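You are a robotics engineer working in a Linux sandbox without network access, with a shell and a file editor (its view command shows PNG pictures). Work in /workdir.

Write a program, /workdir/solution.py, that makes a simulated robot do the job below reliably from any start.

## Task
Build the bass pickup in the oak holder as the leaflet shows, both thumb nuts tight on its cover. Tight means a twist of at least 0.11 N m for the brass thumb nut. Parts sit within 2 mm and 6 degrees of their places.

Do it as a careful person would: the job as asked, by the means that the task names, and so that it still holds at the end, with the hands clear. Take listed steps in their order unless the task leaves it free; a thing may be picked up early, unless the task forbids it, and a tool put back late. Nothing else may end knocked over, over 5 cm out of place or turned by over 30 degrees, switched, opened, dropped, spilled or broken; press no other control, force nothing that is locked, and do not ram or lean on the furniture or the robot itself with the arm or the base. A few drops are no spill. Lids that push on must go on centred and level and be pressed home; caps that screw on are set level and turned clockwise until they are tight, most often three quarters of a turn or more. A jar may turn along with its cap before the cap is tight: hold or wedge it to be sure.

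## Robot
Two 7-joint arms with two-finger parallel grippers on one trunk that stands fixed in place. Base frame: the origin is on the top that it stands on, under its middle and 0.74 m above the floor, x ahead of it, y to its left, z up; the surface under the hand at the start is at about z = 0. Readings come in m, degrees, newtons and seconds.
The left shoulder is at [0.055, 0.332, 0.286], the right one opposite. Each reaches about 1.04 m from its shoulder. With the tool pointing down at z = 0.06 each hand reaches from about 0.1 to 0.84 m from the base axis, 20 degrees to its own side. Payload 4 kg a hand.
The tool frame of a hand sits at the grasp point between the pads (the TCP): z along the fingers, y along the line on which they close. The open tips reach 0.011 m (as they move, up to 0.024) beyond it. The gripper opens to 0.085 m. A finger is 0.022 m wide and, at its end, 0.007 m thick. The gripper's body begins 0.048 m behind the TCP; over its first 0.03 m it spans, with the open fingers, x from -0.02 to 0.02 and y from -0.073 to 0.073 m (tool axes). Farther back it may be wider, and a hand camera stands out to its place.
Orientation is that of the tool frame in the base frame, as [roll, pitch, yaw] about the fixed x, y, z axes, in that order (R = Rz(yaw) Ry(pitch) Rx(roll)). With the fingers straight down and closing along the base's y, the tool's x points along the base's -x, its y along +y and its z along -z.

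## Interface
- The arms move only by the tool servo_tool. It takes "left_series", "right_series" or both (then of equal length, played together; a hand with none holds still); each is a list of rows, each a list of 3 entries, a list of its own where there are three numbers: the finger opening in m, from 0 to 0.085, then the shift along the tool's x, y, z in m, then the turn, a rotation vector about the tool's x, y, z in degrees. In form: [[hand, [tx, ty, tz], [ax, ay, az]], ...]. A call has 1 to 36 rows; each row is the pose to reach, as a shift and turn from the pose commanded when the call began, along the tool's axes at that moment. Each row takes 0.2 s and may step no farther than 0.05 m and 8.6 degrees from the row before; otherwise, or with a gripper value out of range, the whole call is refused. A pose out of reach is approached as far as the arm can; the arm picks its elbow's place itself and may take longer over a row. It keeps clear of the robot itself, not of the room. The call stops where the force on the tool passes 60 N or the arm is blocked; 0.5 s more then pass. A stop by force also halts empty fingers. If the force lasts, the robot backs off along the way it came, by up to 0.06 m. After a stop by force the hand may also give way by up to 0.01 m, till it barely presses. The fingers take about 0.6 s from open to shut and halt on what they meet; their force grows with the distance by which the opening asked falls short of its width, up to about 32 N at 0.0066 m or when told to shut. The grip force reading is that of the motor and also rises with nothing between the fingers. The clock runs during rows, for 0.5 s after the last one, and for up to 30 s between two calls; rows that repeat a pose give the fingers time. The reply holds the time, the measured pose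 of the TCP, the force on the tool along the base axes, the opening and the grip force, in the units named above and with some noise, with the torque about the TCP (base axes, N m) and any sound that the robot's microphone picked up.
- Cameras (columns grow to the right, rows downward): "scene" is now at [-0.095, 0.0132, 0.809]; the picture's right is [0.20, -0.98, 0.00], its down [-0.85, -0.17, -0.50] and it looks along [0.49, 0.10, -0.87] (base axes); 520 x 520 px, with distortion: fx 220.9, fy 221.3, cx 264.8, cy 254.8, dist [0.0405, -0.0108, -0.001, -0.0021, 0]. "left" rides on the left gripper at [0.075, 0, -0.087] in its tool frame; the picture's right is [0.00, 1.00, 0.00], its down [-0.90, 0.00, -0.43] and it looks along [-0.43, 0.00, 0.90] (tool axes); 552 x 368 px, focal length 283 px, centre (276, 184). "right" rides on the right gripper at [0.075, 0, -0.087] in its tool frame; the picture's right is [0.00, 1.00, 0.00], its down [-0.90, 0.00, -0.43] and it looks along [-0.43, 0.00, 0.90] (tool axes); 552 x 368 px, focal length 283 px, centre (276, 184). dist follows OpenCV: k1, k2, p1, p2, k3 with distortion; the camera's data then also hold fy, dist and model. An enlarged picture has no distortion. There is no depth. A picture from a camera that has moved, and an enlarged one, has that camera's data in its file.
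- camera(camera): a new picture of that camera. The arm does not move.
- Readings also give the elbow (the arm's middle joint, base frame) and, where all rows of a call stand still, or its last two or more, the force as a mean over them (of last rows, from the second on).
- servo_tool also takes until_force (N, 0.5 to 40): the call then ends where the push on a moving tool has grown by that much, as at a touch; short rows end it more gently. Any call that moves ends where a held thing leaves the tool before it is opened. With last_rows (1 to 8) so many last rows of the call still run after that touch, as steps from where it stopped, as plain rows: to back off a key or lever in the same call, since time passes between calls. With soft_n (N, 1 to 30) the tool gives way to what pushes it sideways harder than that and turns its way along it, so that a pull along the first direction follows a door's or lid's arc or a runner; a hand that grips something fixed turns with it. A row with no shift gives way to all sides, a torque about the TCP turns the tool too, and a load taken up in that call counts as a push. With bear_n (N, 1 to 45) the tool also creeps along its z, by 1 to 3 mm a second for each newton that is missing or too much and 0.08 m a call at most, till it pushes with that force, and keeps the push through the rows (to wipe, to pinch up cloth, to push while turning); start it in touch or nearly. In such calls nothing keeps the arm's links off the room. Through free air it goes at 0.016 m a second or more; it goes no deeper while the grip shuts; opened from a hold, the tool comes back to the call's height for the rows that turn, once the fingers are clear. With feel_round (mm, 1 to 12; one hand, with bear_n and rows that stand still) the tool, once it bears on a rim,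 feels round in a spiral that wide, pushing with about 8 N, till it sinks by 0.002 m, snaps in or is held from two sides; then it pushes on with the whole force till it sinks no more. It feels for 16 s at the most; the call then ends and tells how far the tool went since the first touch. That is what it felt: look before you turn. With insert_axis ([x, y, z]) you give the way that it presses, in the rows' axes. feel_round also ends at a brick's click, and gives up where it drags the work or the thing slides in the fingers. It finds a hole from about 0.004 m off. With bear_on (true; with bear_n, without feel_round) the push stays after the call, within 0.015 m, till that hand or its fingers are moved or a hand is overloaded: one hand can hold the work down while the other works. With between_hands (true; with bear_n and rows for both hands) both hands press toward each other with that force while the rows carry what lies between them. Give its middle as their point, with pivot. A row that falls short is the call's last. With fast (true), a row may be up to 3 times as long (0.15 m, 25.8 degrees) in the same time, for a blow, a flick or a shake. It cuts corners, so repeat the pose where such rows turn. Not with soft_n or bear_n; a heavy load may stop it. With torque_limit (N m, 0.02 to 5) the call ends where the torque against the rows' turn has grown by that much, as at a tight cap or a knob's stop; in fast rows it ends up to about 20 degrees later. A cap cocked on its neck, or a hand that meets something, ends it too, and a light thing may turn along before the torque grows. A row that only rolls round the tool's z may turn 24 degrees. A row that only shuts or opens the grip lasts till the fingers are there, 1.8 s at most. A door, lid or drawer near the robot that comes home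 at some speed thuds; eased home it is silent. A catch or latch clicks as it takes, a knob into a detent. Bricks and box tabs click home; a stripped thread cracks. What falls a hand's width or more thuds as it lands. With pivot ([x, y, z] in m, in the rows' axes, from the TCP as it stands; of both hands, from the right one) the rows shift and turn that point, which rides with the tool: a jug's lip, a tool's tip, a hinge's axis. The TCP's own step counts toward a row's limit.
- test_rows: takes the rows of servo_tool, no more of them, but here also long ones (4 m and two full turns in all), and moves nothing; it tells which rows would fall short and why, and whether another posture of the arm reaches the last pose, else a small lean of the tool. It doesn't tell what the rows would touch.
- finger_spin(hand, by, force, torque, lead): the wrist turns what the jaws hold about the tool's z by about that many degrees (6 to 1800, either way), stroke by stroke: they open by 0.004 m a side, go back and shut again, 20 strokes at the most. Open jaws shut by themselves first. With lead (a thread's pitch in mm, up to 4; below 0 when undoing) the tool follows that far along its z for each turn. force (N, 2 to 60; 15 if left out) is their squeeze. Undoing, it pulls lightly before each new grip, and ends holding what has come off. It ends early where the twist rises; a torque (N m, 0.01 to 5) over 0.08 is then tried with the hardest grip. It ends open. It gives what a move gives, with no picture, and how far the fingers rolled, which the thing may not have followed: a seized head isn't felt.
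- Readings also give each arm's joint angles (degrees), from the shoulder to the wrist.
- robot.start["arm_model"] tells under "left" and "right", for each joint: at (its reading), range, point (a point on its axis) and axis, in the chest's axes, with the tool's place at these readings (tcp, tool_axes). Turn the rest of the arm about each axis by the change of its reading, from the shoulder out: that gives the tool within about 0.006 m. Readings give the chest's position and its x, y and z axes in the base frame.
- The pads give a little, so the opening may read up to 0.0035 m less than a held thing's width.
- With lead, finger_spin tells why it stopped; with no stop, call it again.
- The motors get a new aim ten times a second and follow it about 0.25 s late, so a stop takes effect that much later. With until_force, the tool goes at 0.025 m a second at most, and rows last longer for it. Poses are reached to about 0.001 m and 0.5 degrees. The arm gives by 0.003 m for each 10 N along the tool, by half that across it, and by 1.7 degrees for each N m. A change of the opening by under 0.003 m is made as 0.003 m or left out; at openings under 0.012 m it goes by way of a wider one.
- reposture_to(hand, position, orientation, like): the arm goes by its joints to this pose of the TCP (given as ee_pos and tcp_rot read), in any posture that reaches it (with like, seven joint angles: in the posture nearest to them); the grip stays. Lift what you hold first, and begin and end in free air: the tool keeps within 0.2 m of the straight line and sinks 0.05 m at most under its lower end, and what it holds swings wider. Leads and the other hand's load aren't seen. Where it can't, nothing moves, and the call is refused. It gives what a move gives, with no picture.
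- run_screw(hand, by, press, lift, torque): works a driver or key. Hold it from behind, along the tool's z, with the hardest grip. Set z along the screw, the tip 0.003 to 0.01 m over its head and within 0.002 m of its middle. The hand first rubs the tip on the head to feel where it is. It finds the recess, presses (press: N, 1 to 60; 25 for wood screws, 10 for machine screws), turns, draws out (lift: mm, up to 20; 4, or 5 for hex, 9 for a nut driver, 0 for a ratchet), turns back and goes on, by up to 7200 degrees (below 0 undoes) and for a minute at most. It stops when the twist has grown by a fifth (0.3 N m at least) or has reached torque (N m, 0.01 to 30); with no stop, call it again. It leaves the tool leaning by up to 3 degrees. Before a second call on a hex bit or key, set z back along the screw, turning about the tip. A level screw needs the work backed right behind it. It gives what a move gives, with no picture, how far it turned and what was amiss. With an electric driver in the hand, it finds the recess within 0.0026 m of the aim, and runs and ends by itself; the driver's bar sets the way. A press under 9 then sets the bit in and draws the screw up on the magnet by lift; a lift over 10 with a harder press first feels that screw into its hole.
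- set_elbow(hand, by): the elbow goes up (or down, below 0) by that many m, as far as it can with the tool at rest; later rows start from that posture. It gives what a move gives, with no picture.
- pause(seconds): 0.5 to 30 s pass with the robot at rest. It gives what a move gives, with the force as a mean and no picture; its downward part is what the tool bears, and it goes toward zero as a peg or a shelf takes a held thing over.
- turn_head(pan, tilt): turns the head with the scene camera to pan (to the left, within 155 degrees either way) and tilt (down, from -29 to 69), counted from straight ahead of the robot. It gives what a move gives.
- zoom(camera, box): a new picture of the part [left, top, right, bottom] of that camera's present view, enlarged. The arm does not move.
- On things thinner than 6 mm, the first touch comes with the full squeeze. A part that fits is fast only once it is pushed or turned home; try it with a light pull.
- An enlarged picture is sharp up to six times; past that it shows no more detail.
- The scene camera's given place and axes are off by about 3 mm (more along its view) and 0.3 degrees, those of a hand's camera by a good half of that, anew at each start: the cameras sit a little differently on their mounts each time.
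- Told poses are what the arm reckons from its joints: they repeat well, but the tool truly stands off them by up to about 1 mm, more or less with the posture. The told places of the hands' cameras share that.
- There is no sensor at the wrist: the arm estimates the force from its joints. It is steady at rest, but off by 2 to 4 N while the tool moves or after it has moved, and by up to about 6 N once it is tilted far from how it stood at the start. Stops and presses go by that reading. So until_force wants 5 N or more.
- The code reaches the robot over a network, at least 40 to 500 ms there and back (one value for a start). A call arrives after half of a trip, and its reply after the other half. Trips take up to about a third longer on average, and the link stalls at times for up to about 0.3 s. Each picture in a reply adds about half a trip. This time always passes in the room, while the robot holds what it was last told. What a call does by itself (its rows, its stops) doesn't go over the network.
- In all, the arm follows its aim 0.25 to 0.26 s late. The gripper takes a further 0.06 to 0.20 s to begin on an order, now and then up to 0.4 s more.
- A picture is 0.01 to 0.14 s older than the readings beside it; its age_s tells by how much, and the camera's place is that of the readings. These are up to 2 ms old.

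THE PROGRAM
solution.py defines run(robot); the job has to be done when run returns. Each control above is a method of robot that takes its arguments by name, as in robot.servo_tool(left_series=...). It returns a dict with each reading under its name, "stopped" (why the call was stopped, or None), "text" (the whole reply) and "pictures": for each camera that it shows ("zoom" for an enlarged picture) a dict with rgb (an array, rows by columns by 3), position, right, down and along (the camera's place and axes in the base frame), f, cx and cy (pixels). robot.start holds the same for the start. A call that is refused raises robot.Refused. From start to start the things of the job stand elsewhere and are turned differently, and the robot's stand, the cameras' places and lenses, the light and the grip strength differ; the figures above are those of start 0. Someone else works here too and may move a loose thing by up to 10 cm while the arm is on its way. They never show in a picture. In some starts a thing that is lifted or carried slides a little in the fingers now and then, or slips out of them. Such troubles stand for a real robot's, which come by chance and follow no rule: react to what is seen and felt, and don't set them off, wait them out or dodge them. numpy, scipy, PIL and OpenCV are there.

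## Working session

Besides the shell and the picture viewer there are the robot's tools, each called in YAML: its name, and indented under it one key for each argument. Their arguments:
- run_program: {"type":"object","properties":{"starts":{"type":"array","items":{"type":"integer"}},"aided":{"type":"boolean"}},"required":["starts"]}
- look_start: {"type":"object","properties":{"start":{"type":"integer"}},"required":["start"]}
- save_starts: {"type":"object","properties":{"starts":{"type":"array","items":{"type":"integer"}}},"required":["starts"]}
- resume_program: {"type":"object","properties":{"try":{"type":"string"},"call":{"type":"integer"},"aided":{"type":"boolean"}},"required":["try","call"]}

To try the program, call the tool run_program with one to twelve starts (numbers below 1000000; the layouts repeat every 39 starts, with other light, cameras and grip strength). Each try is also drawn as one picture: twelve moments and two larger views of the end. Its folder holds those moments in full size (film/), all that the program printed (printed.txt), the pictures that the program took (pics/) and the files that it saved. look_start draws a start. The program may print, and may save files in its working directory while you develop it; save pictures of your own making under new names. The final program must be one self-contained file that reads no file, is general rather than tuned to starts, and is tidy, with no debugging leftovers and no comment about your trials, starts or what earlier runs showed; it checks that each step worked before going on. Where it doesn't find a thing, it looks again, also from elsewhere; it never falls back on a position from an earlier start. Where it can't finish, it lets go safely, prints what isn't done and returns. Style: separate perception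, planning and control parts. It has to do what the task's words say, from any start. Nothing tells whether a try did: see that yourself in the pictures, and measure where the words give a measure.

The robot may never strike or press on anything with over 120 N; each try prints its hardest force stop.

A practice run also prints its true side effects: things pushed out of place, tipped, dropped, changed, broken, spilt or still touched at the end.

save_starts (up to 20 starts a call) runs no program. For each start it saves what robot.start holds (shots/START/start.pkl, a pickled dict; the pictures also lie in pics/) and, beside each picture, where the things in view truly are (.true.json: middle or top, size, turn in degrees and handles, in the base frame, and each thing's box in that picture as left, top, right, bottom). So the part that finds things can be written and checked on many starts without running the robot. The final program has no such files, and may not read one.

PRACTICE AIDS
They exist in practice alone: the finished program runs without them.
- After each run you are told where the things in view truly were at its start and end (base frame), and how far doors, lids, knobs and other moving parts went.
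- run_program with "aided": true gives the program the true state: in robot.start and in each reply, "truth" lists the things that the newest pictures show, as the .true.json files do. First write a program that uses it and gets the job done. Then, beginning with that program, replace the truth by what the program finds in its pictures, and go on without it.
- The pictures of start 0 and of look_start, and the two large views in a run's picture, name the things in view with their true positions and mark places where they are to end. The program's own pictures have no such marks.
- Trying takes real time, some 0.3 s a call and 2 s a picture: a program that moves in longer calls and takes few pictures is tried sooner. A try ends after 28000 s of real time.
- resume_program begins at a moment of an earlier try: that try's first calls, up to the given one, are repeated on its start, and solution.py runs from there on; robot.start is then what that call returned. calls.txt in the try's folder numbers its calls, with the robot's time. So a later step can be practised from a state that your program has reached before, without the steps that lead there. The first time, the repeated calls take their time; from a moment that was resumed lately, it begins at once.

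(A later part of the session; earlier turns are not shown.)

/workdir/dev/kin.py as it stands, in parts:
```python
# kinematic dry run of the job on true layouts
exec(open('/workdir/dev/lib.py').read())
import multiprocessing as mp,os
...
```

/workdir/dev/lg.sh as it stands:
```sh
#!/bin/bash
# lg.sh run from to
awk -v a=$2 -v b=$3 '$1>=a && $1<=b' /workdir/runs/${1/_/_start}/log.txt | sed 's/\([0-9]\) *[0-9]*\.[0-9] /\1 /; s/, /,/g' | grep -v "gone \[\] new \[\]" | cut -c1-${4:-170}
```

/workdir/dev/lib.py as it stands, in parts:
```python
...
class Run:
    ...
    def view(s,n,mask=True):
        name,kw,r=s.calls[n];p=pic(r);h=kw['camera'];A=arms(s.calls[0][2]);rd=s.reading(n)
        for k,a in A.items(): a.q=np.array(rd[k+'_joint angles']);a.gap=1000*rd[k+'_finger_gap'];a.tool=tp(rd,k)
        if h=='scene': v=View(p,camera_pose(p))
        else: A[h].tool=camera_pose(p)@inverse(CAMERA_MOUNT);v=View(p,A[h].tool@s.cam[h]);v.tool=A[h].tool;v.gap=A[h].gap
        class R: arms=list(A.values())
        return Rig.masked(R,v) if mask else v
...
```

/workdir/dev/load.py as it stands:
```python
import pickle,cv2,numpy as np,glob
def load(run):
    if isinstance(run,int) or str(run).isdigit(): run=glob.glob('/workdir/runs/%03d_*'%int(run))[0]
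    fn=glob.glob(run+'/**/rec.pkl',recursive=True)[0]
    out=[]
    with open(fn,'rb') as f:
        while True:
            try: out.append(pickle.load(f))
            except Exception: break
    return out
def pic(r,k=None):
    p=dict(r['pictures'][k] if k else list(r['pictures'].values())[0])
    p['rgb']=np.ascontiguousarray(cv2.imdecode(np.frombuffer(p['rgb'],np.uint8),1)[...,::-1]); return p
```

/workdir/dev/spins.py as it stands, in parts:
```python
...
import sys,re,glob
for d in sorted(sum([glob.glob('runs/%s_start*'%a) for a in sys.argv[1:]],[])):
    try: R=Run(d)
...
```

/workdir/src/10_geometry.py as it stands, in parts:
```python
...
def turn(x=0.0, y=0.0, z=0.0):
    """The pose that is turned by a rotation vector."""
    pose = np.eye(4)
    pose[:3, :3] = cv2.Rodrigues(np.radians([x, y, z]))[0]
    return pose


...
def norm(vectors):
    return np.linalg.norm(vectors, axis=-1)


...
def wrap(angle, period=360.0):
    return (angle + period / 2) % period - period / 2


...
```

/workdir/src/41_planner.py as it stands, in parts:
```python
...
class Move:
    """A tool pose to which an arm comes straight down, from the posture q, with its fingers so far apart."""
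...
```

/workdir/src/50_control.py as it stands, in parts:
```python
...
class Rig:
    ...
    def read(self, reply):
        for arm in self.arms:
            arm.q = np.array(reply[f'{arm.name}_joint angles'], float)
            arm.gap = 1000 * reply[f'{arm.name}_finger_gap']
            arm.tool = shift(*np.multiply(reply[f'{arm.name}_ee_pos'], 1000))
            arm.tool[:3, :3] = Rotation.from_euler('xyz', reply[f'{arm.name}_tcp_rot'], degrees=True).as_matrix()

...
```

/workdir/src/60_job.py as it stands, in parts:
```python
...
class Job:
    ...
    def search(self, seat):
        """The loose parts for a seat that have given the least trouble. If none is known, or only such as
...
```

View /workdir/pics/s0.png

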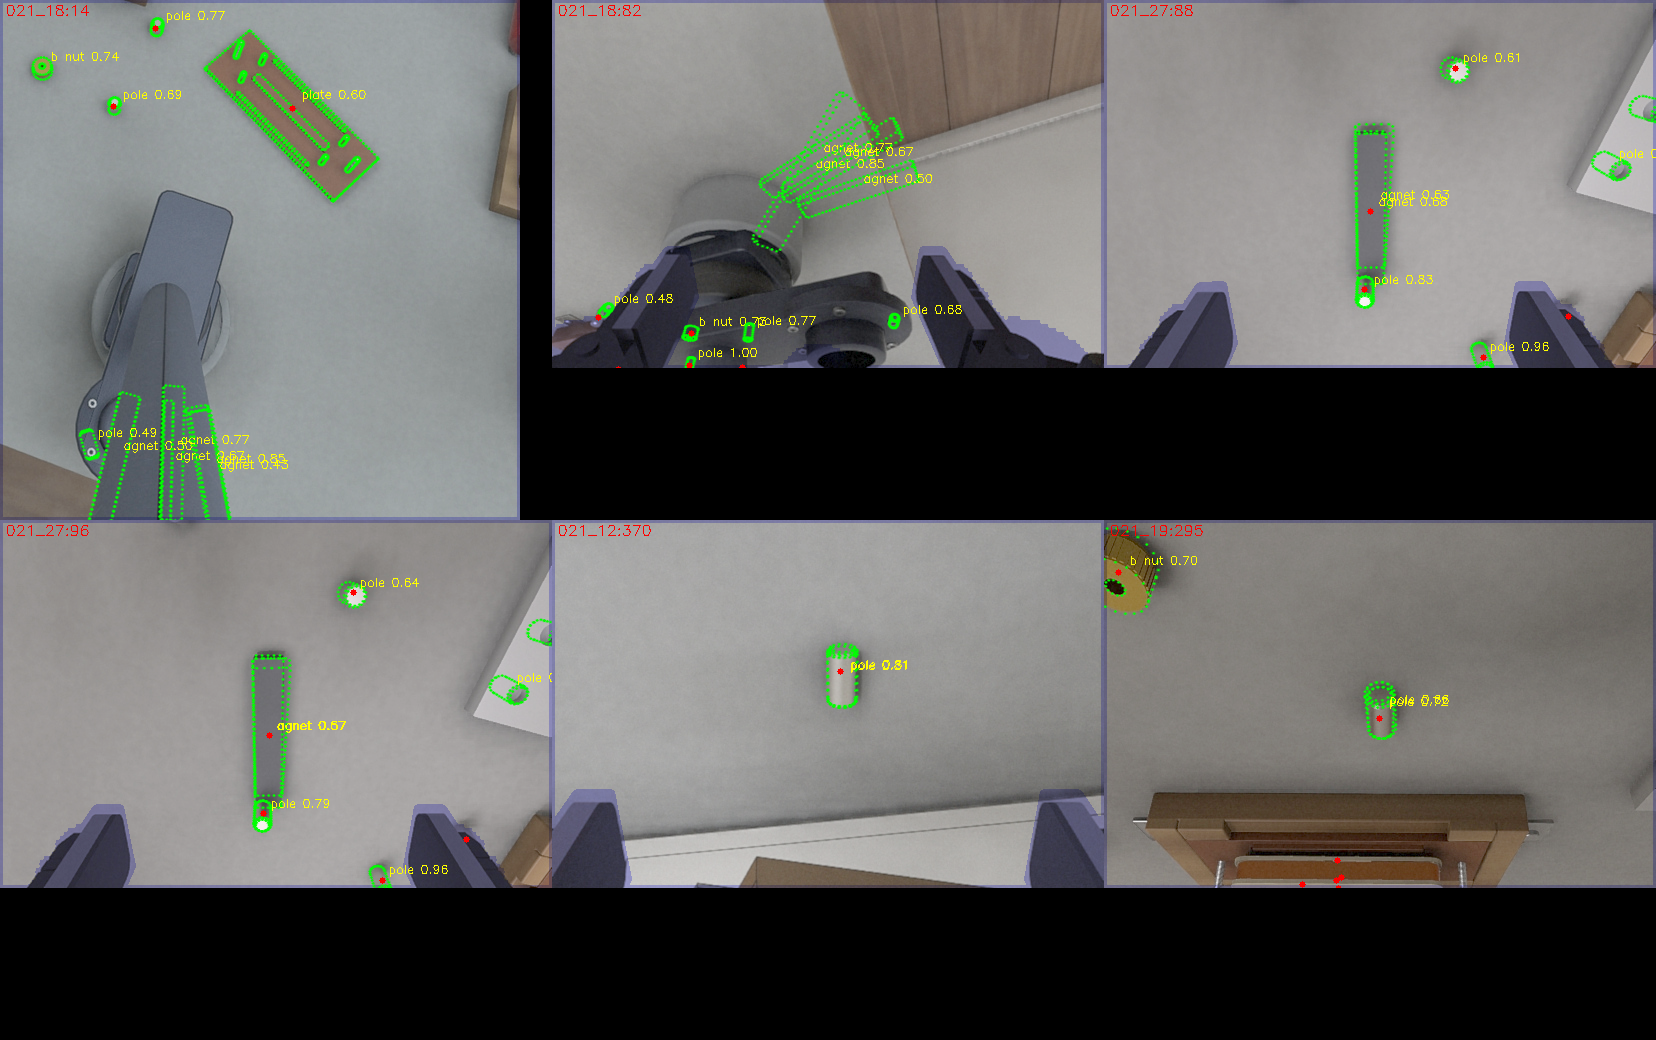

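```bash
cd /workdir; export OMP_NUM_THREADS=1 OPENBLAS_NUM_THREADS=1; cat > dev/lying.py <<'E'
exec(open('/workdir/dev/lib.py').read())
import glob,re
for d in sorted(sum([glob.glob('runs/%s_start*'%a) for a in sys.argv[1:]],[])):
    L=open(d+'/log.txt').read().split('\n');R=None
    for i,l in enumerate(L[:-2]):
        if 'fetching [pole' in l and 'up0.00' in l.replace('up-0.00','up0.00') and 'stroke' not in l and ' lower ' in L[i+1]:
            c=np.array(eval(re.search(r'pole@(\[.*?\])',l)[1]))
            if c[2]>6: continue
            R=R or Run(d);n=int(l.split()[0]);m=int(L[i+1].split()[0]);h='left' if 'Move(left' in l else 'right'
            tr=min([t for t in R.calls[n][2].get('truth',[]) if 'pole' in t['name']] or [dict(centre=[0,0,0],yaw=0)],key=lambda t:norm(np.array(t['centre'])*1000-c))
            e=c-np.array(tr['centre'])*1000;hd=float(re.search(r' h(\S+)',l)[1]);ax=turn(z=hd)[:3,:3]
            print(d[5:].replace('start',''),n,c,re.search(r'tilt\S+',l)[0],'err along/across',(e@ax)[:2].round(1) if norm(e)<20 else None,'dyaw %.0f'%wrap(hd-tr['yaw']-90,180),L[i+1].split()[3],'gap',R.calls[m+1][2][h+'_finger_gap'],'FAIL' if 'SETBACK' in L[i+2] else 'ok')
E
python3 dev/lying.py 018 021; dev/lg.sh 021_20 385 470 170 | grep -vE "register|held|remeasure|observe gone \[\] new \[\]" | head -30
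```

```text
018_0 351 [365.  359.1   4.7] tilt-38 err along/across [ 1.4 -0.4] dyaw 0 0.0 gap 0.0096 ok
018_10 389 [177.5  60.8   4.7] tilt-38 err along/across [-4.4  0.7] dyaw 3 0.4 gap 0.0 FAIL
018_10 398 [160.5  60.7   4.7] tilt-38 err along/across [-0.8 -0.2] dyaw -2 0.1 gap 0.0092 ok
018_2 283 [452.1 141.4   4.7] tilt52 err along/across [-0.2 -1.2] dyaw -1 0.2 gap 0.0 FAIL
018_2 312 [451.2 151.2   4.7] tilt-38 err along/across [-0.   0.3] dyaw -1 0.3 gap 0.0092 ok
021_0 268 [228.2 -15.2   4.7] tilt-38 err along/across [1.1 0.4] dyaw -1 -0.1 gap 0.0092 ok
021_12 449 [447.3 344.2   4.7] tilt0 err along/across [2.2 1.3] dyaw -1 -0.7 gap 0.0094 ok
021_12 459 [352.9 496.8   4.7] tilt0 err along/across [1.7 1.1] dyaw 0 -0.6 gap 0.0094 ok
021_12 471 [353.7 496.8   4.7] tilt0 err along/across [ 1.9 -0.2] dyaw 0 -0.5 gap 0.0094 ok
021_12 480 [353.2 497.3   4.7] tilt0 err along/across [1.7 0.5] dyaw 0 0.2 gap 0.0094 ok
021_12 489 [352.6 497.1   4.7] tilt0 err along/across [1.9 0.2] dyaw 0 0.6 gap 0.0094 ok
021_12 498 [353.8 497.3   4.7] tilt0 err along/across [1.3 0.7] dyaw 0 0.3 gap 0.0094 ok
021_12 507 [353.  497.4   4.7] tilt0 err along/across [1.6 0.7] dyaw 0 0.3 gap 0.0094 ok
021_12 516 [354.  496.6   4.7] tilt0 err along/across [1.7 0.9] dyaw 0 0.1 gap 0.0094 ok
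021_12 525 [353.8 496.4   4.7] tilt0 err along/across [ 1.8 -0.6] dyaw 0 -0.8 gap 0.0094 ok
021_12 534 [353.6 496.5   4.7] tilt0 err along/across [ 1.6 -0.4] dyaw 0 -0.3 gap 0.0094 ok
021_12 543 [353.3 497.8   4.7] tilt0 err along/across [2.  0.9] dyaw 0 0.1 gap 0.0094 ok
021_12 552 [353.6 498.    4.7] tilt0 err along/across [1.9 0.1] dyaw 0 -0.2 gap 0.0094 ok
021_12 561 [353.2 497.4   4.7] tilt0 err along/across [1.7 0.6] dyaw 0 -0.5 gap 0.0094 ok
021_12 570 [353.  497.2   4.7] tilt0 err along/across [1.5 0.5] dyaw 0 -0.5 gap 0.0094 ok
021_12 579 [353.7 497.1   4.7] tilt0 err along/across [2.  0.1] dyaw 0 -0.2 gap 0.0094 ok
021_12 588 [354.  495.9   4.7] tilt0 err along/across [ 2.2 -0.2] dyaw 0 -0.2 gap 0.0094 ok
021_12 597 [354.4 496.5   4.7] tilt0 err along/across [ 1.5 -0.3] dyaw 0 -0.6 gap 0.0094 ok
021_12 606 [353.5 497.    4.7] tilt0 err along/across [1.8 0.1] dyaw 0 0.2 gap 0.0094 ok
021_12 615 [353.  495.9   4.7] tilt0 err along/across [ 2.2 -0.2] dyaw 0 -0.0 gap 0.0094 ok
021_12 624 [353.5 496.1   4.7] tilt0 err along/across [ 1.3 -0.7] dyaw 0 0.3 gap 0.0094 ok
021_12 633 [353.3 496.3   4.7] tilt0 err along/across [1.8 0.5] dyaw 0 -0.4 gap 0.0094 ok
021_12 642 [353.6 497.1   4.7] tilt0 err along/across [1.9 0.2] dyaw 0 0.3 gap 0.0094 ok
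021_12 651 [354.1 497.5   4.7] tilt0 err along/across [ 2.1 -0.6] dyaw 0 0.3 gap 0.0094 ok
021_12 660 [352.8 497.2   4.7] tilt0 err along/across [ 0.8 -0.2] dyaw 0 -0.2 gap 0.0094 ok
021_12 669 [353.5 497.6   4.7] tilt0 err along/across [2.1 0.6] dyaw 0 0.1 gap 0.0094 ok
021_12 678 [354.1 496.6   4.7] tilt0 err along/across [1.8 0.8] dyaw 0 -0.8 gap 0.0094 ok
021_12 687 [352.1 496.8   4.7] tilt0 err along/across [1.4 0.1] dyaw 0 -0.0 gap 0.0094 ok
021_12 696 [353.1 497.1   4.7] tilt0 err along/across [1.5 0.4] dyaw 0 0.2 gap 0.0094 ok
021_12 705 [353.9 496.    4.7] tilt0 err along/across [ 2.1 -0.1] dyaw 0 -0.5 gap 0.0094 ok
021_12 714 [353.8 496.9   4.7] tilt0 err along/across [ 2.  -0.1] dyaw 0 -0.2 gap 0.0094 ok
021_12 723 [353.2 497.4   4.7] tilt0 err along/across [1.7 0.6] dyaw 0 -0.6 gap 0.0094 ok
021_12 732 [352.2 497.4   4.7] tilt0 err along/across [1.7 0.6] dyaw 0 -0.0 gap 0.0094 ok
021_12 741 [352.8 497.1   4.7] tilt0 err along/across [2.1 0.1] dyaw 0 0.4 gap 0.0094 ok
021_12 750 [353.4 496.6   4.7] tilt0 err along/across [ 1.5 -0.2] dyaw 0 -0.5 gap 0.0094 ok
021_12 759 [354.1 496.4   4.7] tilt0 err along/across [1.7 0.7] dyaw 0 -0.1 gap 0.0094 ok
021_12 768 [353.2 497.3   4.7] tilt0 err along/across [1.7 0.5] dyaw 0 -0.2 gap 0.0094 ok
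021_12 777 [354.1 497.4   4.7] tilt0 err along/across [ 2.  -0.7] dyaw 0 -0.1 gap 0.0094 ok
021_12 786 [353.5 496.2   4.7] tilt0 err along/across [1.9 0.3] dyaw 0 -0.7 gap 0.0094 ok
021_12 795 [353.7 497.9   4.7] tilt0 err along/across [ 1.9 -0.1] dyaw 0 0.1 gap 0.0094 ok
021_12 804 [353.3 497.8   4.7] tilt0 err along/across [2.  0.9] dyaw 0 0.1 gap 0.0094 ok
021_12 813 [353.7 496.3   4.7] tilt0 err along/across [ 1.6 -0.6] dyaw 0 -0.7 gap 0.0094 ok
021_12 822 [354.1 496.5   4.7] tilt0 err along/across [1.7 0.7] dyaw 0 -0.0 gap 0.0094 ok
021_12 831 [353.3 496.5   4.7] tilt0 err along/across [1.  1.1] dyaw 0 -0.4 gap 0.0094 ok
021_12 840 [353.6 496.8   4.7] tilt0 err along/across [0.9 0.4] dyaw 0 -0.3 gap 0.0094 ok
021_12 849 [354.  496.8   4.7] tilt0 err along/across [1.8 1.1] dyaw 0 -0.0 gap 0.0094 ok
021_12 858 [353.  496.4   4.7] tilt0 err along/across [ 1.1 -0.2] dyaw 0 0.2 gap 0.0094 ok
021_12 867 [353.4 497.3   4.7] tilt0 err along/across [1.9 0.4] dyaw 0 -0.7 gap 0.0094 ok
021_12 876 [353.8 497.2   4.7] tilt0 err along/across [2.2 0.1] dyaw 0 -0.4 gap 0.0094 ok
021_12 885 [354.1 496.9   4.7] tilt0 err along/across [ 2.3 -0.3] dyaw 0 -0.3 gap 0.0094 ok
021_12 894 [353.3 496.5   4.7] tilt0 err along/across [ 1.4 -0.2] dyaw 0 -0.3 gap 0.0094 ok
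021_12 903 [353.8 497.3   4.7] tilt0 err along/across [ 1.7 -0.6] dyaw 0 -0.0 gap 0.0094 ok
021_19 280 [270.9 247.3   4.7] tilt0 err along/across [-0.   0.7] dyaw 1 -0.2 gap 0.0092 ok
021_19 515 [183.1 148.8   4.7] tilt-38 err along/across [-1.9  0.8] dyaw 0 0.0 gap 0.0092 ok
021_2 292 [450.  141.6   4.7] tilt52 err along/across [-0.7  0.8] dyaw 0 0.0 gap 0.0 FAIL
021_2 316 [397.8 313.2   4.7] tilt-38 err along/across [-1.7  1.8] dyaw 0 0.2 gap 0.0 FAIL
021_2 336 [445.4 310.3   4.7] tilt-38 err along/across [-1.8 -0.1] dyaw -1 0.1 gap 0.0 FAIL
021_2 348 [451.9 312.8   4.7] tilt52 err along/across [-0.3  1.3] dyaw 0 0.5 gap 0.0088 ok
021_20 383 [147.5 235.8   4.7] tilt52 err along/across [0.2 0.9] dyaw 0 0.3 gap 0.0 FAIL
021_20 396 [139.2 228.6   4.7] tilt-25 err along/across [-0.  -1.4] dyaw 0 -0.2 gap 0.0092 ok
021_20 407 [184.9 165.6   4.7] tilt0 err along/across [ 0.1 -1.7] dyaw 0 -0.4 gap 0.0092 ok
021_20 416 [185.1 166.    4.7] tilt0 err along/across [ 0.5 -1.4] dyaw 0 -0.3 gap 0.0092 ok
021_20 425 [185.9 164.7   4.7] tilt0 err along/across [ 0.1 -1.6] dyaw 0 -0.9 gap 0.0092 ok
021_20 434 [186.5 164.6   4.7] tilt0 err along/across [-0.3 -1.5] dyaw 0 -0.5 gap 0.0092 ok
021_20 443 [182.9 170.4   4.7] tilt0 err along/across [ 0.5 -1. ] dyaw 0 0.2 gap 0.0092 ok
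021_20 452 [184.7 165.5   4.7] tilt0 err along/across [-0.1 -1.6] dyaw 0 0.2 gap 0.0092 ok
021_20 461 [184.9 165.7   4.7] tilt0 err along/across [ 0.1 -1.6] dyaw 0 -0.3 gap 0.0092 ok
021_20 470 [184.6 165.6   4.7] tilt0 err along/across [-0.2 -1.5] dyaw 0 -0.2 gap 0.0092 ok
021_20 479 [184.4 166.3   4.7] tilt0 err along/across [-0.  -0.8] dyaw 0 0.1 gap 0.0092 ok
021_20 488 [185.3 167.2   4.7] tilt0 err along/across [ 0.7 -1.3] dyaw 0 0.3 gap 0.0092 ok
021_20 497 [185.4 165.2   4.7] tilt0 err along/across [-0.1 -0.9] dyaw 0 -0.3 gap 0.0092 ok
021_20 506 [185.4 165.2   4.7] tilt0 err along/across [-0.1 -0.9] dyaw 0 -0.4 gap 0.0092 ok
021_20 515 [184.3 166.2   4.7] tilt0 err along/across [-0.1 -0.8] dyaw 0 -0.2 gap 0.0092 ok
021_20 524 [185.  166.4   4.7] tilt0 err along/across [ 0.6 -1. ] dyaw 0 -0.5 gap 0.0092 ok
021_20 533 [185.6 166.2   4.7] tilt0 err along/across [ 0.1 -1. ] dyaw 0 -0.4 gap 0.0092 ok
021_20 542 [185.  165.4   4.7] tilt0 err along/across [ 0.6 -1. ] dyaw 0 -0.5 gap 0.0092 ok
021_20 551 [185.6 165.4   4.7] tilt0 err along/across [ 0.2 -0.8] dyaw 0 -0.5 gap 0.0092 ok
021_20 560 [185.2 165.8   4.7] tilt0 err along/across [-0.4 -1.1] dyaw 0 -0.2 gap 0.0092 ok
021_20 569 [185.8 165.4   4.7] tilt0 err along/across [-0.1 -1.8] dyaw 0 -0.9 gap 0.0092 ok
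021_20 578 [186.3 164.4   4.7] tilt0 err along/across [ 0.8 -1.2] dyaw 0 -0.3 gap 0.0092 ok
021_20 587 [185.1 166.3   4.7] tilt0 err along/across [ 0.6 -1.2] dyaw 0 -0.6 gap 0.0092 ok
021_20 596 [185.2 166.3   4.7] tilt0 err along/across [ 0.7 -1.2] dyaw 0 0.3 gap 0.0092 ok
021_20 605 [185.2 164.2   4.7] tilt0 err along/across [ 0.6 -1.3] dyaw 0 -0.1 gap 0.0092 ok
021_20 614 [185.2 166.2   4.7] tilt0 err along/across [ 0.6 -1.3] dyaw 0 -0.6 gap 0.0092 ok
021_20 623 [185.  166.4   4.7] tilt0 err along/across [ 0.6 -1. ] dyaw 0 -0.0 gap 0.0092 ok
021_20 632 [186.1 165.2   4.7] tilt0 err along/across [ 0.6 -1.2] dyaw 0 -0.2 gap 0.0092 ok
021_20 641 [185.  165.1   4.7] tilt0 err along/across [ 0.4 -1.3] dyaw 0 0.2 gap 0.0092 ok
021_20 650 [185.4 166.2   4.7] tilt0 err along/across [-0.1 -0.9] dyaw 0 -0.6 gap 0.0092 ok
021_20 659 [185.2 166.8   4.7] tilt0 err along/across [ 0.9 -0.8] dyaw 0 -0.3 gap 0.0092 ok
021_20 668 [185.  166.6   4.7] tilt0 err along/across [ 0.7 -0.8] dyaw 0 -0.6 gap 0.0092 ok
021_20 677 [184.9 166.3   4.7] tilt0 err along/across [ 0.4 -1.1] dyaw 0 -0.7 gap 0.0092 ok
021_20 686 [184.5 165.7   4.7] tilt0 err along/across [ 0.3 -0.5] dyaw 0 -0.6 gap 0.0092 ok
021_20 695 [184.5 165.9   4.7] tilt0 err along/across [ 0.4 -0.3] dyaw 0 -1.2 gap 0.0092 ok
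021_20 704 [185.6 166.4   4.7] tilt0 err along/across [ 0.2 -0.8] dyaw 0 -0.3 gap 0.0092 ok
021_20 713 [184.9 165.9   4.7] tilt0 err along/across [ 0.7 -0.5] dyaw 0 -0.0 gap 0.0092 ok
021_20 722 [184.7 166.4   4.7] tilt0 err along/across [ 0.3 -0.9] dyaw 0 -0.4 gap 0.0092 ok
021_20 731 [185.1 165.5   4.7] tilt0 err along/across [-0.2 -0.5] dyaw 0 -1.0 gap 0.0092 ok
021_20 740 [184.9 165.1   4.7] tilt0 err along/across [ 0.3 -1.2] dyaw 0 -0.5 gap 0.0092 ok
021_20 749 [185.  165.1   4.7] tilt0 err along/across [ 0.4 -1.3] dyaw 0 -0.6 gap 0.0092 ok
021_20 758 [185.4 165.4   4.7] tilt0 err along/across [ 0.  -0.7] dyaw 0 -0.5 gap 0.0092 ok
021_20 767 [185.6 165.7   4.7] tilt0 err along/across [-0.1 -1.4] dyaw 0 -0.8 gap 0.0092 ok
021_20 776 [185.3 165.8   4.7] tilt0 err along/across [-0.3 -1.2] dyaw 0 -0.0 gap 0.0092 ok
021_20 785 [185.8 165.7   4.7] tilt0 err along/across [ 0.  -1.5] dyaw 0 -0.4 gap 0.0092 ok
021_20 794 [185.3 165.4   4.7] tilt0 err along/across [-0.  -0.7] dyaw 0 -0.5 gap 0.0092 ok
021_20 803 [185.3 165.6   4.7] tilt0 err along/across [-0.4 -1.4] dyaw 0 -0.9 gap 0.0092 ok
021_20 812 [185.1 166.1   4.7] tilt0 err along/across [ 0.5 -1.3] dyaw 0 -0.3 gap 0.0092 ok
021_20 821 [185.2 165.5   4.7] tilt0 err along/across [ 0.8 -1. ] dyaw 0 -0.6 gap 0.0092 ok
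021_20 830 [184.8 166.3   4.7] tilt0 err along/across [-0.5 -0.5] dyaw 0 -0.4 gap 0.0092 ok
021_20 839 [185.6 165.5   4.7] tilt0 err along/across [-0.2 -1.6] dyaw 0 -0.4 gap 0.0092 ok
021_20 848 [185.5 165.6   4.7] tilt0 err along/across [ 0.2 -0.6] dyaw 0 -0.4 gap 0.0092 ok
021_20 857 [185.2 165.4   4.7] tilt0 err along/across [-0.1 -0.6] dyaw 0 -0.6 gap 0.0092 ok
021_20 866 [185.7 166.4   4.7] tilt0 err along/across [ 0.3 -0.9] dyaw 0 -0.3 gap 0.0092 ok
021_20 875 [185.1 165.4   4.7] tilt0 err along/across [ 0.7 -1.1] dyaw 0 -0.2 gap 0.0092 ok
021_20 884 [184.6 164.9   4.7] tilt0 err along/across [-0.  -1.3] dyaw 0 -0.0 gap 0.0092 ok
021_20 893 [185.2 166.2   4.7] tilt0 err along/across [-0.2 -0.8] dyaw 0 -0.1 gap 0.0092 ok
021_20 902 [184.9 165.4   4.7] tilt0 err along/across [ 0.5 -1. ] dyaw 0 0.1 gap 0.0092 ok
021_20 911 [184.9 165.8   4.7] tilt0 err along/across [ 0.2 -1.5] dyaw 0 0.5 gap 0.0092 ok
 385 lower 0.3 err [0.5 0.2] z 24.6
 387 !! SETBACK near pole 5 the fingers did not get hold of the pole
 389 fetching [pole@[147.5,235.8,4.7] h45 up0.00 s0.88,Move(left [162.9,251.3,24.3] tilt52 yaw-135 gap25 c5.7)]
 390 observe gone ['pole@[147.5,235.8,4.7] h45 up0.00 s0.88'] new ['pole@[137.8,231.0,4.7] h9 up0.00 s0.87']
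 390 !! SETBACK near pole 5 the pole has gone from its place
 390 fetching [pole@[137.8,231.0,4.7] h9 up0.00 s0.87,Move(right [147.9,232.6,27.3] tilt-25 yaw9 gap25 c18.5)]
 396 fetching [pole@[139.2,228.6,4.7] h9 up0.00 s0.85,Move(right [149.3,230.2,27.3] tilt-25 yaw9 gap25 c17.1)]
 398 lower -0.2 err [-0.1 -0.1] z 27.1
 400 bring [near pole 5] -> None
 400 setting_down Move(right [193.6,171.4,27.3] tilt-25 yaw30 gap21 c4.0)
 402 lower 1.5 err [0.2 0.1] z 26.8
 403 attempt == near pole 5 open
 405 fetching [pole@[184.7,167.0,4.7] h-41 up0.00 s1.00,Move(right [184.7,167.0,24.9] tilt0 yaw30 gap25 c14.0)]
 407 fetching [pole@[184.9,165.6,4.7] h30 up0.00 s0.89,Move(right [184.9,165.6,24.9] tilt0 yaw30 gap25 c13.5)]
 409 lower -0.4 err [0.1 0.3] z 24.5
 411 bring [near pole 5] -> None
 411 setting_down Move(right [184.8,166.3,24.9] tilt0 yaw30 gap21 c3.5)
 412 lower 1.5 err [0.  0.3] z 24.4
 413 attempt == near pole 5 open
 415 fetching [pole@[184.4,167.1,4.7] h30 up0.00 s1.00,Move(right [184.4,167.1,24.9] tilt0 yaw30 gap25 c13.5)]
 416 fetching [pole@[185.1,166.0,4.7] h30 up0.00 s0.90,Move(right [185.1,166.0,24.9] tilt0 yaw30 gap25 c13.5)]
 418 lower -0.3 err [-0.2 -0. ] z 24.6
 420 bring [near pole 5] -> None
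 420 setting_down Move(right [184.8,166.3,24.9] tilt0 yaw30 gap21 c3.5)
 421 lower 1.6 err [0.1 0. ] z 24.5
 422 attempt == near pole 5 open
 424 fetching [pole@[184.9,166.2,4.7] h-150 up-0.00 s1.00,Move(right [184.9,166.2,24.9] tilt0 yaw30 gap25 c13.5)]
 425 fetching [pole@[185.9,164.7,4.7] h30 up0.00 s0.90,Move(right [185.9,164.7,24.9] tilt0 yaw30 gap25 c13.5)]
 427 lower -0.9 err [-0.5 -0.5] z 24.0
 429 bring [near pole 5] -> None
```

```bash
cd /workdir; wc src/*.py; cat src/10_geometry.py src/20_drawings.py
```

```text
   187    841   6364 src/10_geometry.py
   199   1393   9672 src/20_drawings.py
   229   1727  13550 src/30_perception.py
   370   2515  19711 src/31_finding.py
   271   1821  14159 src/40_kinematics.py
   374   2931  22785 src/41_planner.py
   123    657   6084 src/50_control.py
   384   1833  17440 src/60_job.py
  2137  13718 109765 total
"""Builds the bass pickup in its oak holder, in the order of the leaflet.

Lengths are millimetres and angles degrees; metres appear only where the robot is spoken to.
Poses are 4 x 4 matrices. The file has these parts:

    geometry and drawings   shapes of the parts, the hand and the bench
    perception              finding things in pictures and measuring their poses
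    planning                kinematics, clearance, routes and grasps
    control                 calls to the robot
    the job                 the steps of the leaflet, each with its checks
"""
import contextlib
import itertools
import random
from collections import Counter
from dataclasses import dataclass, replace
from functools import cached_property

import cv2
import numpy as np
from scipy import ndimage
from scipy.spatial.transform import Rotation

# ======================================================================================
# Geometry
# ======================================================================================


def shift(x=0.0, y=0.0, z=0.0):
    pose = np.eye(4)
    pose[:3, 3] = x, y, z
    return pose


def turn(x=0.0, y=0.0, z=0.0):
    """The pose that is turned by a rotation vector."""
    pose = np.eye(4)
    pose[:3, :3] = cv2.Rodrigues(np.radians([x, y, z]))[0]
    return pose


def twisted(twist):
    """The pose for three shifts and three turns."""
    return shift(*twist[:3]) @ turn(*twist[3:])


def inverse(pose):
    return np.linalg.inv(pose)


def apply(pose, points):
    return np.asarray(points, float) @ pose[:3, :3].T + pose[:3, 3]


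def rotation_vector(pose):
    return Rotation.from_matrix(pose[..., :3, :3]).as_rotvec(degrees=True)


def heading(pose):
    """The direction of the pose's x axis, seen from above."""
    return np.degrees(np.arctan2(pose[1, 0], pose[0, 0]))


def levelled(pose):
    """The pose on the bench that has the same place and heading."""
    return shift(*pose[:2, 3]) @ turn(z=heading(pose))


def apart(a, b):
    """The level distance between two poses."""
    return np.hypot(*(a[:2, 3] - b[:2, 3]))


def raised(pose, height):
    return shift(z=height) @ pose


def angle_between(a, b):
    return norm(rotation_vector(inverse(a) @ b))


def norm(vectors):
    return np.linalg.norm(vectors, axis=-1)


def unit(vectors):
    return vectors / np.maximum(norm(vectors), 1e-9)[..., None]


def wrap(angle, period=360.0):
    return (angle + period / 2) % period - period / 2


def middles(count):
    """The middles of so many equal parts of the span from 0 to 1."""
    return (np.arange(count) + 0.5) / max(count, 1)


def grid(xs=(0,), ys=(0,), zs=(0,)):
    return np.stack(np.meshgrid(xs, ys, zs, indexing='ij'), -1).reshape(-1, 3).astype(float)


def about(reach, step):
    """Values from -reach to reach, with zero among them."""
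    return step * np.arange(-(reach // step), reach // step + 1)


@dataclass
class Solid:
    """A block whose upright edges are rounded; rounded all the way it is a cylinder."""
    pose: np.ndarray
    half: np.ndarray
    radius: float = 0.0

    def moved(self, pose):
        return Solid(pose @ self.pose, self.half, self.radius)

    def corners(self):
        return apply(self.pose, self.half * list(itertools.product((-1, 1), repeat=3)))

    def bends(self):
        """The centres of the four rounded corners, as complex numbers."""
        x, y = self.half[:2] - self.radius
        return np.array([x + 1j * y, -x + 1j * y, -x - 1j * y, x - 1j * y])

    def placed(self, spots, heights, ways):
        """Edge samples (n, 2, 3), each a point and a direction, for every spot at every height."""
        edges = np.zeros((len(heights), len(spots), 2, 3))
        edges[:, :, 0, 0], edges[:, :, 0, 1], edges[:, :, 0, 2] = spots.real, spots.imag, np.c_[heights]
        edges[:, :, 1] = ways
        edges = edges.reshape(-1, 2, 3) @ self.pose[:3, :3].T
        edges[:, 0] += self.pose[:3, 3]
        return edges

    def rims(self):
        """Samples of the outlines of the top and of the underside."""
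        spots, ways, bends = [], [], self.bends()
        for k, (a, b) in enumerate(zip(bends, np.roll(bends, -1))):
            arc = 1j ** (k + middles(round(np.sqrt(3 * self.radius))))
            side = middles(round(abs(b - a) / 3))
            spots += [a + self.radius * arc, a + (b - a) * side + self.radius * 1j ** (k + 1)]
            ways += [1j * arc, np.full(len(side), 1j ** (k + 2))]
        ways = np.concatenate(ways)
        return self.placed(np.concatenate(spots), self.half[2] * np.array([-1, 1]), np.c_[ways.real, ways.imag, 0 * ways.real])

    def uprights(self, eye):
        """Samples of the upright edges, or of the outlines of the rounded corners as seen from the eye."""
        spots = self.bends()
        if self.radius:
            toward = complex(*((eye - self.pose[:3, 3]) @ self.pose[:3, :2])) - spots
            outward = np.outer((-1j, 1j), toward / abs(toward))
            spots = (spots + self.radius * outward)[np.angle(outward) // (np.pi / 2) % 4 == np.arange(4)]
        return self.placed(spots, self.half[2] * (2 * middles(int(self.half[2] / 1.2)) - 1), (0, 0, 1))


def block(xs, ys, zs, radius=0.0):
    spans = np.array([xs, ys, zs], float)
    return Solid(shift(*spans.mean(1)), np.ptp(spans, axis=1) / 2, radius)


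def slab(length, width, zs, radius=0.0):
    return block((-length / 2, length / 2), (-width / 2, width / 2), zs, radius)


def cylinder(x, y, zs, radius):
    return block((x - radius, x + radius), (y - radius, y + radius), zs, radius)


def distances(points, solids):
    """Signed distances from points (..., 3) to each of the solids, as (..., solids)."""
    poses = np.array([s.pose for s in solids], 'f4')
    radius = np.array([s.radius for s in solids], 'f4')
    half = np.array([s.half for s in solids], 'f4')
    points = np.asarray(points, 'f4')
    x, y, z = (abs(points @ poses[:, :3, i].T - (poses[:, :3, i] * poses[:, :3, 3]).sum(1)) - half[:, i]
               for i in range(3))

    def corner(a, b):
        return np.sqrt(np.maximum(a, 0) ** 2 + np.maximum(b, 0) ** 2) + np.minimum(np.maximum(a, b), 0)

    return corner(corner(x + radius, y + radius) - radius, z)


def between_poses(a, b, share):
    pose = a @ turn(*rotation_vector(inverse(a) @ b) * share)
    pose[:3, 3] = a[:3, 3] + share * (b[:3, 3] - a[:3, 3])
    return pose
# ======================================================================================
# Drawings: the hand, the parts and the bench
# ======================================================================================

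WIDE_OPEN = 85.0
CAMERA_MOUNT = shift(75, 0, -87) @ turn(y=-25.5) @ turn(z=90)


def finger_reach(gap):
    """How far the fingertips stand beyond the tool point."""
    return float(np.interp(gap, [0, 15, 25, 40, 55, 70, 85], [24.1, 24.3, 23.8, 22.6, 19.9, 16.1, 10.8]))


def finger_pads(gap, thickness=7.0):
    tip = finger_reach(gap) - 0.3
    return [block((-10.9, 10.9), (side * gap / 2, side * (gap / 2 + thickness)), (tip - 37.2, tip)) for side in (-1, 1)]


def hand_balls(gap):
    """Balls (x, y, z, radius) that wrap the hand, in the tool frame."""
    tip, pad = finger_reach(gap), gap / 2
    finger = [(x, pad + y, tip, 0) for x in (-11, 11) for y in (0, 7)]
    finger += [(x, pad + 3.5, tip - 3.5, 3.5) for x in (-7, 0, 7)]
    finger += [(x, pad + 7, tip - back, 7) for x in (-5, 5) for back in (12, 22, 32)]
    finger += [(0, y, z, r) for y, z, r in np.linspace((pad + 14, tip - 44, 15), (max(50, pad + 14), -64, 20), 3)]
    body = [(0, y, -69, 21) for y in (-25, 0, 25)] + [(0, 0, z, 40) for z in (-105, -140, -180)]
    body += [(80, 0, -98, 27), (48, 0, -105, 20), (-35, 0, -99, 24)] + [(57, y, -151, 21) for y in (-29, 0, 29)]
    return np.vstack([finger, np.multiply(finger, [1, -1, 1, 1]), body])


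class Shape:
    """A rigid body made of solids and holes; x runs along it and z up from its underside.
    Its crispness tells how well its edges stand out in a picture."""

    def __init__(self, name, solids, holes=(), crispness=1.0):
        self.name, self.solids, self.holes, self.crispness = name, list(solids), list(holes), crispness
        corners = np.vstack([solid.corners() for solid in self.solids])
        self.length, self.width, self.height = np.ptp(corners, axis=0)
        self.round = abs(self.length - self.width) < 0.1
        rims = np.vstack([solid.rims() for solid in self.solids])
        self.rims = np.vstack([rims[self.creased(rims)]] + [hole.rims() for hole in self.holes])

    def creased(self, edges):
        """Which edges are neither buried nor flush with a face."""
        first = unit(np.cross(edges[:, 1], [0.02, 0.01, 1]))
        angles = np.radians(np.arange(22.5, 360, 45))[:, None, None]
        ring = edges[:, 0] + 0.4 * (np.cos(angles) * first + np.sin(angles) * np.cross(edges[:, 1], first))
        return (distances(ring, self.solids).min(-1) < 0).sum(0) % 4 > 0

    def edges(self, eye):
        """Points and directions (n, 2, 3) of the rims, and of the outlines as seen from the eye."""
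        return np.vstack([self.rims] + [solid.uprights(eye) for solid in self.solids])


@dataclass(eq=False)
class Thing:
    shape: Shape
    pose: np.ndarray
    support: float = 1.0  # the share of its edges that was found in the picture

    @property
    def solids(self):
        return [solid.moved(self.pose) for solid in self.shape.solids]

    @property
    def middle(self):
        return apply(self.pose, [0, 0, self.shape.height / 2])

    @property
    def bottom(self):
        return self.corners()[:, 2].min()

    @property
    def lean(self):
        """The angle between its z axis and the vertical."""
        return np.degrees(np.arccos(min(1, abs(self.pose[2, 2]))))

    @property
    def askew(self):
        """Whether it rests neither on its underside nor on its side."""
        return 3 < self.lean < 87

    @property
    def on_edge(self):
        """Whether it is a long thing that has rolled onto its side."""
        return abs(self.pose[2, 1]) > abs(self.pose[2, 2]) and not self.shape.round

    @property
    def breadth(self):
        """Its size from side to side, as it lies or as it is held."""
        return self.shape.height if self.on_edge else self.shape.width

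    def moved(self, pose):
        return Thing(self.shape, pose @ self.pose, self.support)

    def corners(self, margin=0.0):
        """The corners of the box round it, grown by a margin."""
        half = np.array([self.shape.length, self.shape.width, self.shape.height]) / 2
        return Solid(self.pose @ shift(z=half[2]), half + margin).corners()

    def outline(self):
        """Points along its rims."""
        return apply(self.pose, self.shape.rims[:, 0])

    def tipped(self, x=0.0, y=0.0, z=0.0):
        """Its pose after a turn about its middle."""
        return shift(*self.middle) @ turn(x, y, z) @ shift(*-self.middle) @ self.pose


def solids_of(things):
    return [solid for thing in things for solid in thing.solids]


def joined(things, frame):
    """One thing, with the given frame, made of several."""
    moves = [(thing.shape, inverse(frame) @ thing.pose) for thing in things]
    solids = [solid.moved(move) for shape, move in moves for solid in shape.solids]
    holes = [hole.moved(move) for shape, move in moves for hole in shape.holes]
    return Thing(Shape('assembly', solids, holes, 0.7), frame)


SIDES = (-1, 1)
ROW, PIN, STUD = 12.0, 46.0, 64.0  # places of the coils' rows, their pins and the studs, from the middle
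POLE_PLACES = (-36.0, -18.0, 0.0, 18.0, 36.0)

SCREWS = [cylinder(end * 100.5, 0, (3, 5.5), 5) for end in SIDES]
HOLDER = Shape('holder', [slab(178.4, 75, (0, 16)), slab(221, 23, (0, 3))] + SCREWS
               + [block((end * 74.7, end * 89.2), (-37.5, 37.5), (16, 20.8)) for end in SIDES]
               + [block((end * 52.6, end * 74.2), (side * 27, side * 37.5), (16, 20.8))
                  for end in SIDES for side in SIDES], crispness=0.6)
PLATE = Shape('base plate', [slab(147.6, 52, (0, 5)), slab(81, 7, (5, 7.2))]
              + [block((-40.5, 40.5), (side * 20.6, side * 22.7), (5, 7.2)) for side in SIDES]
              + [cylinder(end * PIN, side * ROW, (5, 23.5), 1.75) for end in SIDES for side in SIDES]
              + [cylinder(end * STUD, 0, (5, 37.5), 1.9) for end in SIDES])
MAGNET = Shape('magnet', [slab(86.8, 15, (0, 6.5))], crispness=0.8)
COIL = Shape('coil', [slab(102, 23, (0, 1.5), 6.5), slab(99, 20, (1.5, 12.5), 6), slab(102, 23, (12.5, 14), 6.5)],
             [cylinder(x, 0, (0, 14), 4.85) for x in POLE_PLACES]
             + [cylinder(end * PIN, 0, (0, 14), 2.1) for end in SIDES])
POLE = Shape('pole', [cylinder(0, 0, (1, 18), 4.7), cylinder(0, 0, (0, 19), 3.9)], crispness=0.6)
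COVER = Shape('cover', [slab(107.7, 52.3, (0, 24), 3.2), slab(144.5, 17.8, (0, 24), 8.5)],
              [cylinder(x, side * ROW, (22, 24), 5.35) for x in POLE_PLACES for side in SIDES]
              + [cylinder(end * STUD, 0, (0, 24), 2.25) for end in SIDES])
NUT = Shape('thumb nut', [cylinder(0, 0, (0, 12), 7.75)], [cylinder(0, 0, (0, 12), 2.25)])
KIT = {PLATE: 1, COVER: 1, COIL: 2, MAGNET: 2, NUT: 2, POLE: 10}

POLE_BLOCK = Shape('pole block', [slab(152, 68, (0, 11))],
                   [cylinder(30 * k, side * 17, (0, 11), 5) for k in range(-2, 3) for side in SIDES])
LEAFLET_LEAN = shift(z=5.6) @ turn(x=-59)
LEAFLET = Shape('leaflet', [block((-210, 210), (-300, 0), (-1, 0)).moved(LEAFLET_LEAN)])
LEAFLET_STAND = block((-213, 213), (-304, 8), (-150, 3)).moved(LEAFLET_LEAN)

# The work place round the holder, x away from the robot and y to its left.
FAR = 3000.0
POLE_BLOCK_PLACE = shift(-75, 215) @ turn(z=90)
LEAFLET_PLACE = shift(186, 0) @ turn(z=90)
WORK_AREA = block((-385, 350), (-385, 362), (-FAR, FAR))
WALLS = [block((-FAR, FAR), (362, FAR), (-FAR, FAR)), block((380, FAR), (-FAR, FAR), (-FAR, FAR))]
NEXT_PLACE = [block((-125, 400), (-FAR, -386), (0, 32)), block((-118, -12), (-FAR, -403), (0, 120)),
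              block((-200, 400), (-FAR, -530), (0, 215)), block((160, 400), (-FAR, -420), (0, 295))]

# What stands round the robot, in its base frame.
POST_FOOT = [cylinder(0, 0, (0, 85), 52), block((0, 75), (-28, 28), (85, 108))]
HEAD_POST = POST_FOOT + [block((-220, 22), (-28, 28), (0, 700)), block((-220, 0), (-70, 70), (700, 900))]
ARM_FEET = [cylinder(55, side * 332, (0, 300), 52) for side in SIDES]
ROOM = [block((-FAR, FAR), (-FAR, FAR), (1200, FAR)), block((-FAR, -650), (-FAR, FAR), (-FAR, FAR))]


def layer(top):
    return slab(2 * FAR, 2 * FAR, (-FAR, top))


@dataclass(eq=False)
class Seat:
    """A place in the pickup, given in the frame of the part that forms it."""
    name: str
    shape: Shape
    host: 'Seat'
    place: np.ndarray
    entry: float  # the height above its place at which the part first needs to be in line
    drop: float  # the height from which it may be let go
    slack: float  # how far short of home it may seem to be when it comes to a stop
    pose: np.ndarray = None  # where the part was seen to sit, in the holder's frame


def leaflet_steps():
    """The seats in the order of the leaflet, after the holder's own. The holder's y points to the robot."""
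    holder = Seat('holder', HOLDER, None, np.eye(4), 0, 0, 0, np.eye(4))
    plate = Seat('base plate', PLATE, holder, shift(z=16), 4.8, 0.5, 2.6)
    rows = {'far': -ROW, 'near': ROW}
    magnets = [Seat(f'{row} magnet', MAGNET, plate, shift(0, y, 5), 20, 1.0, 1.8) for row, y in rows.items()]
    coils = {row: Seat(f'{row} coil', COIL, plate, shift(0, y, 11.5), 12.5, 8.0, 3.0) for row, y in rows.items()}
    poles = [Seat(f'{row} pole {k + 1}', POLE, coil, shift(x), 14, 9.0, 1.5)
             for row, coil in coils.items() for k, x in enumerate(POLE_PLACES)]
    cover = Seat('cover', COVER, plate, shift(z=5), 33, 2.0, 2.5)
    nuts = [Seat(f'{end} thumb nut', NUT, plate, shift(x, 0, 29), 9, 4.5, 6.0)
            for end, x in (('right', -STUD), ('left', STUD))]
    return [holder, plate, *magnets, *coils.values(), *poles, cover, *nuts]
```

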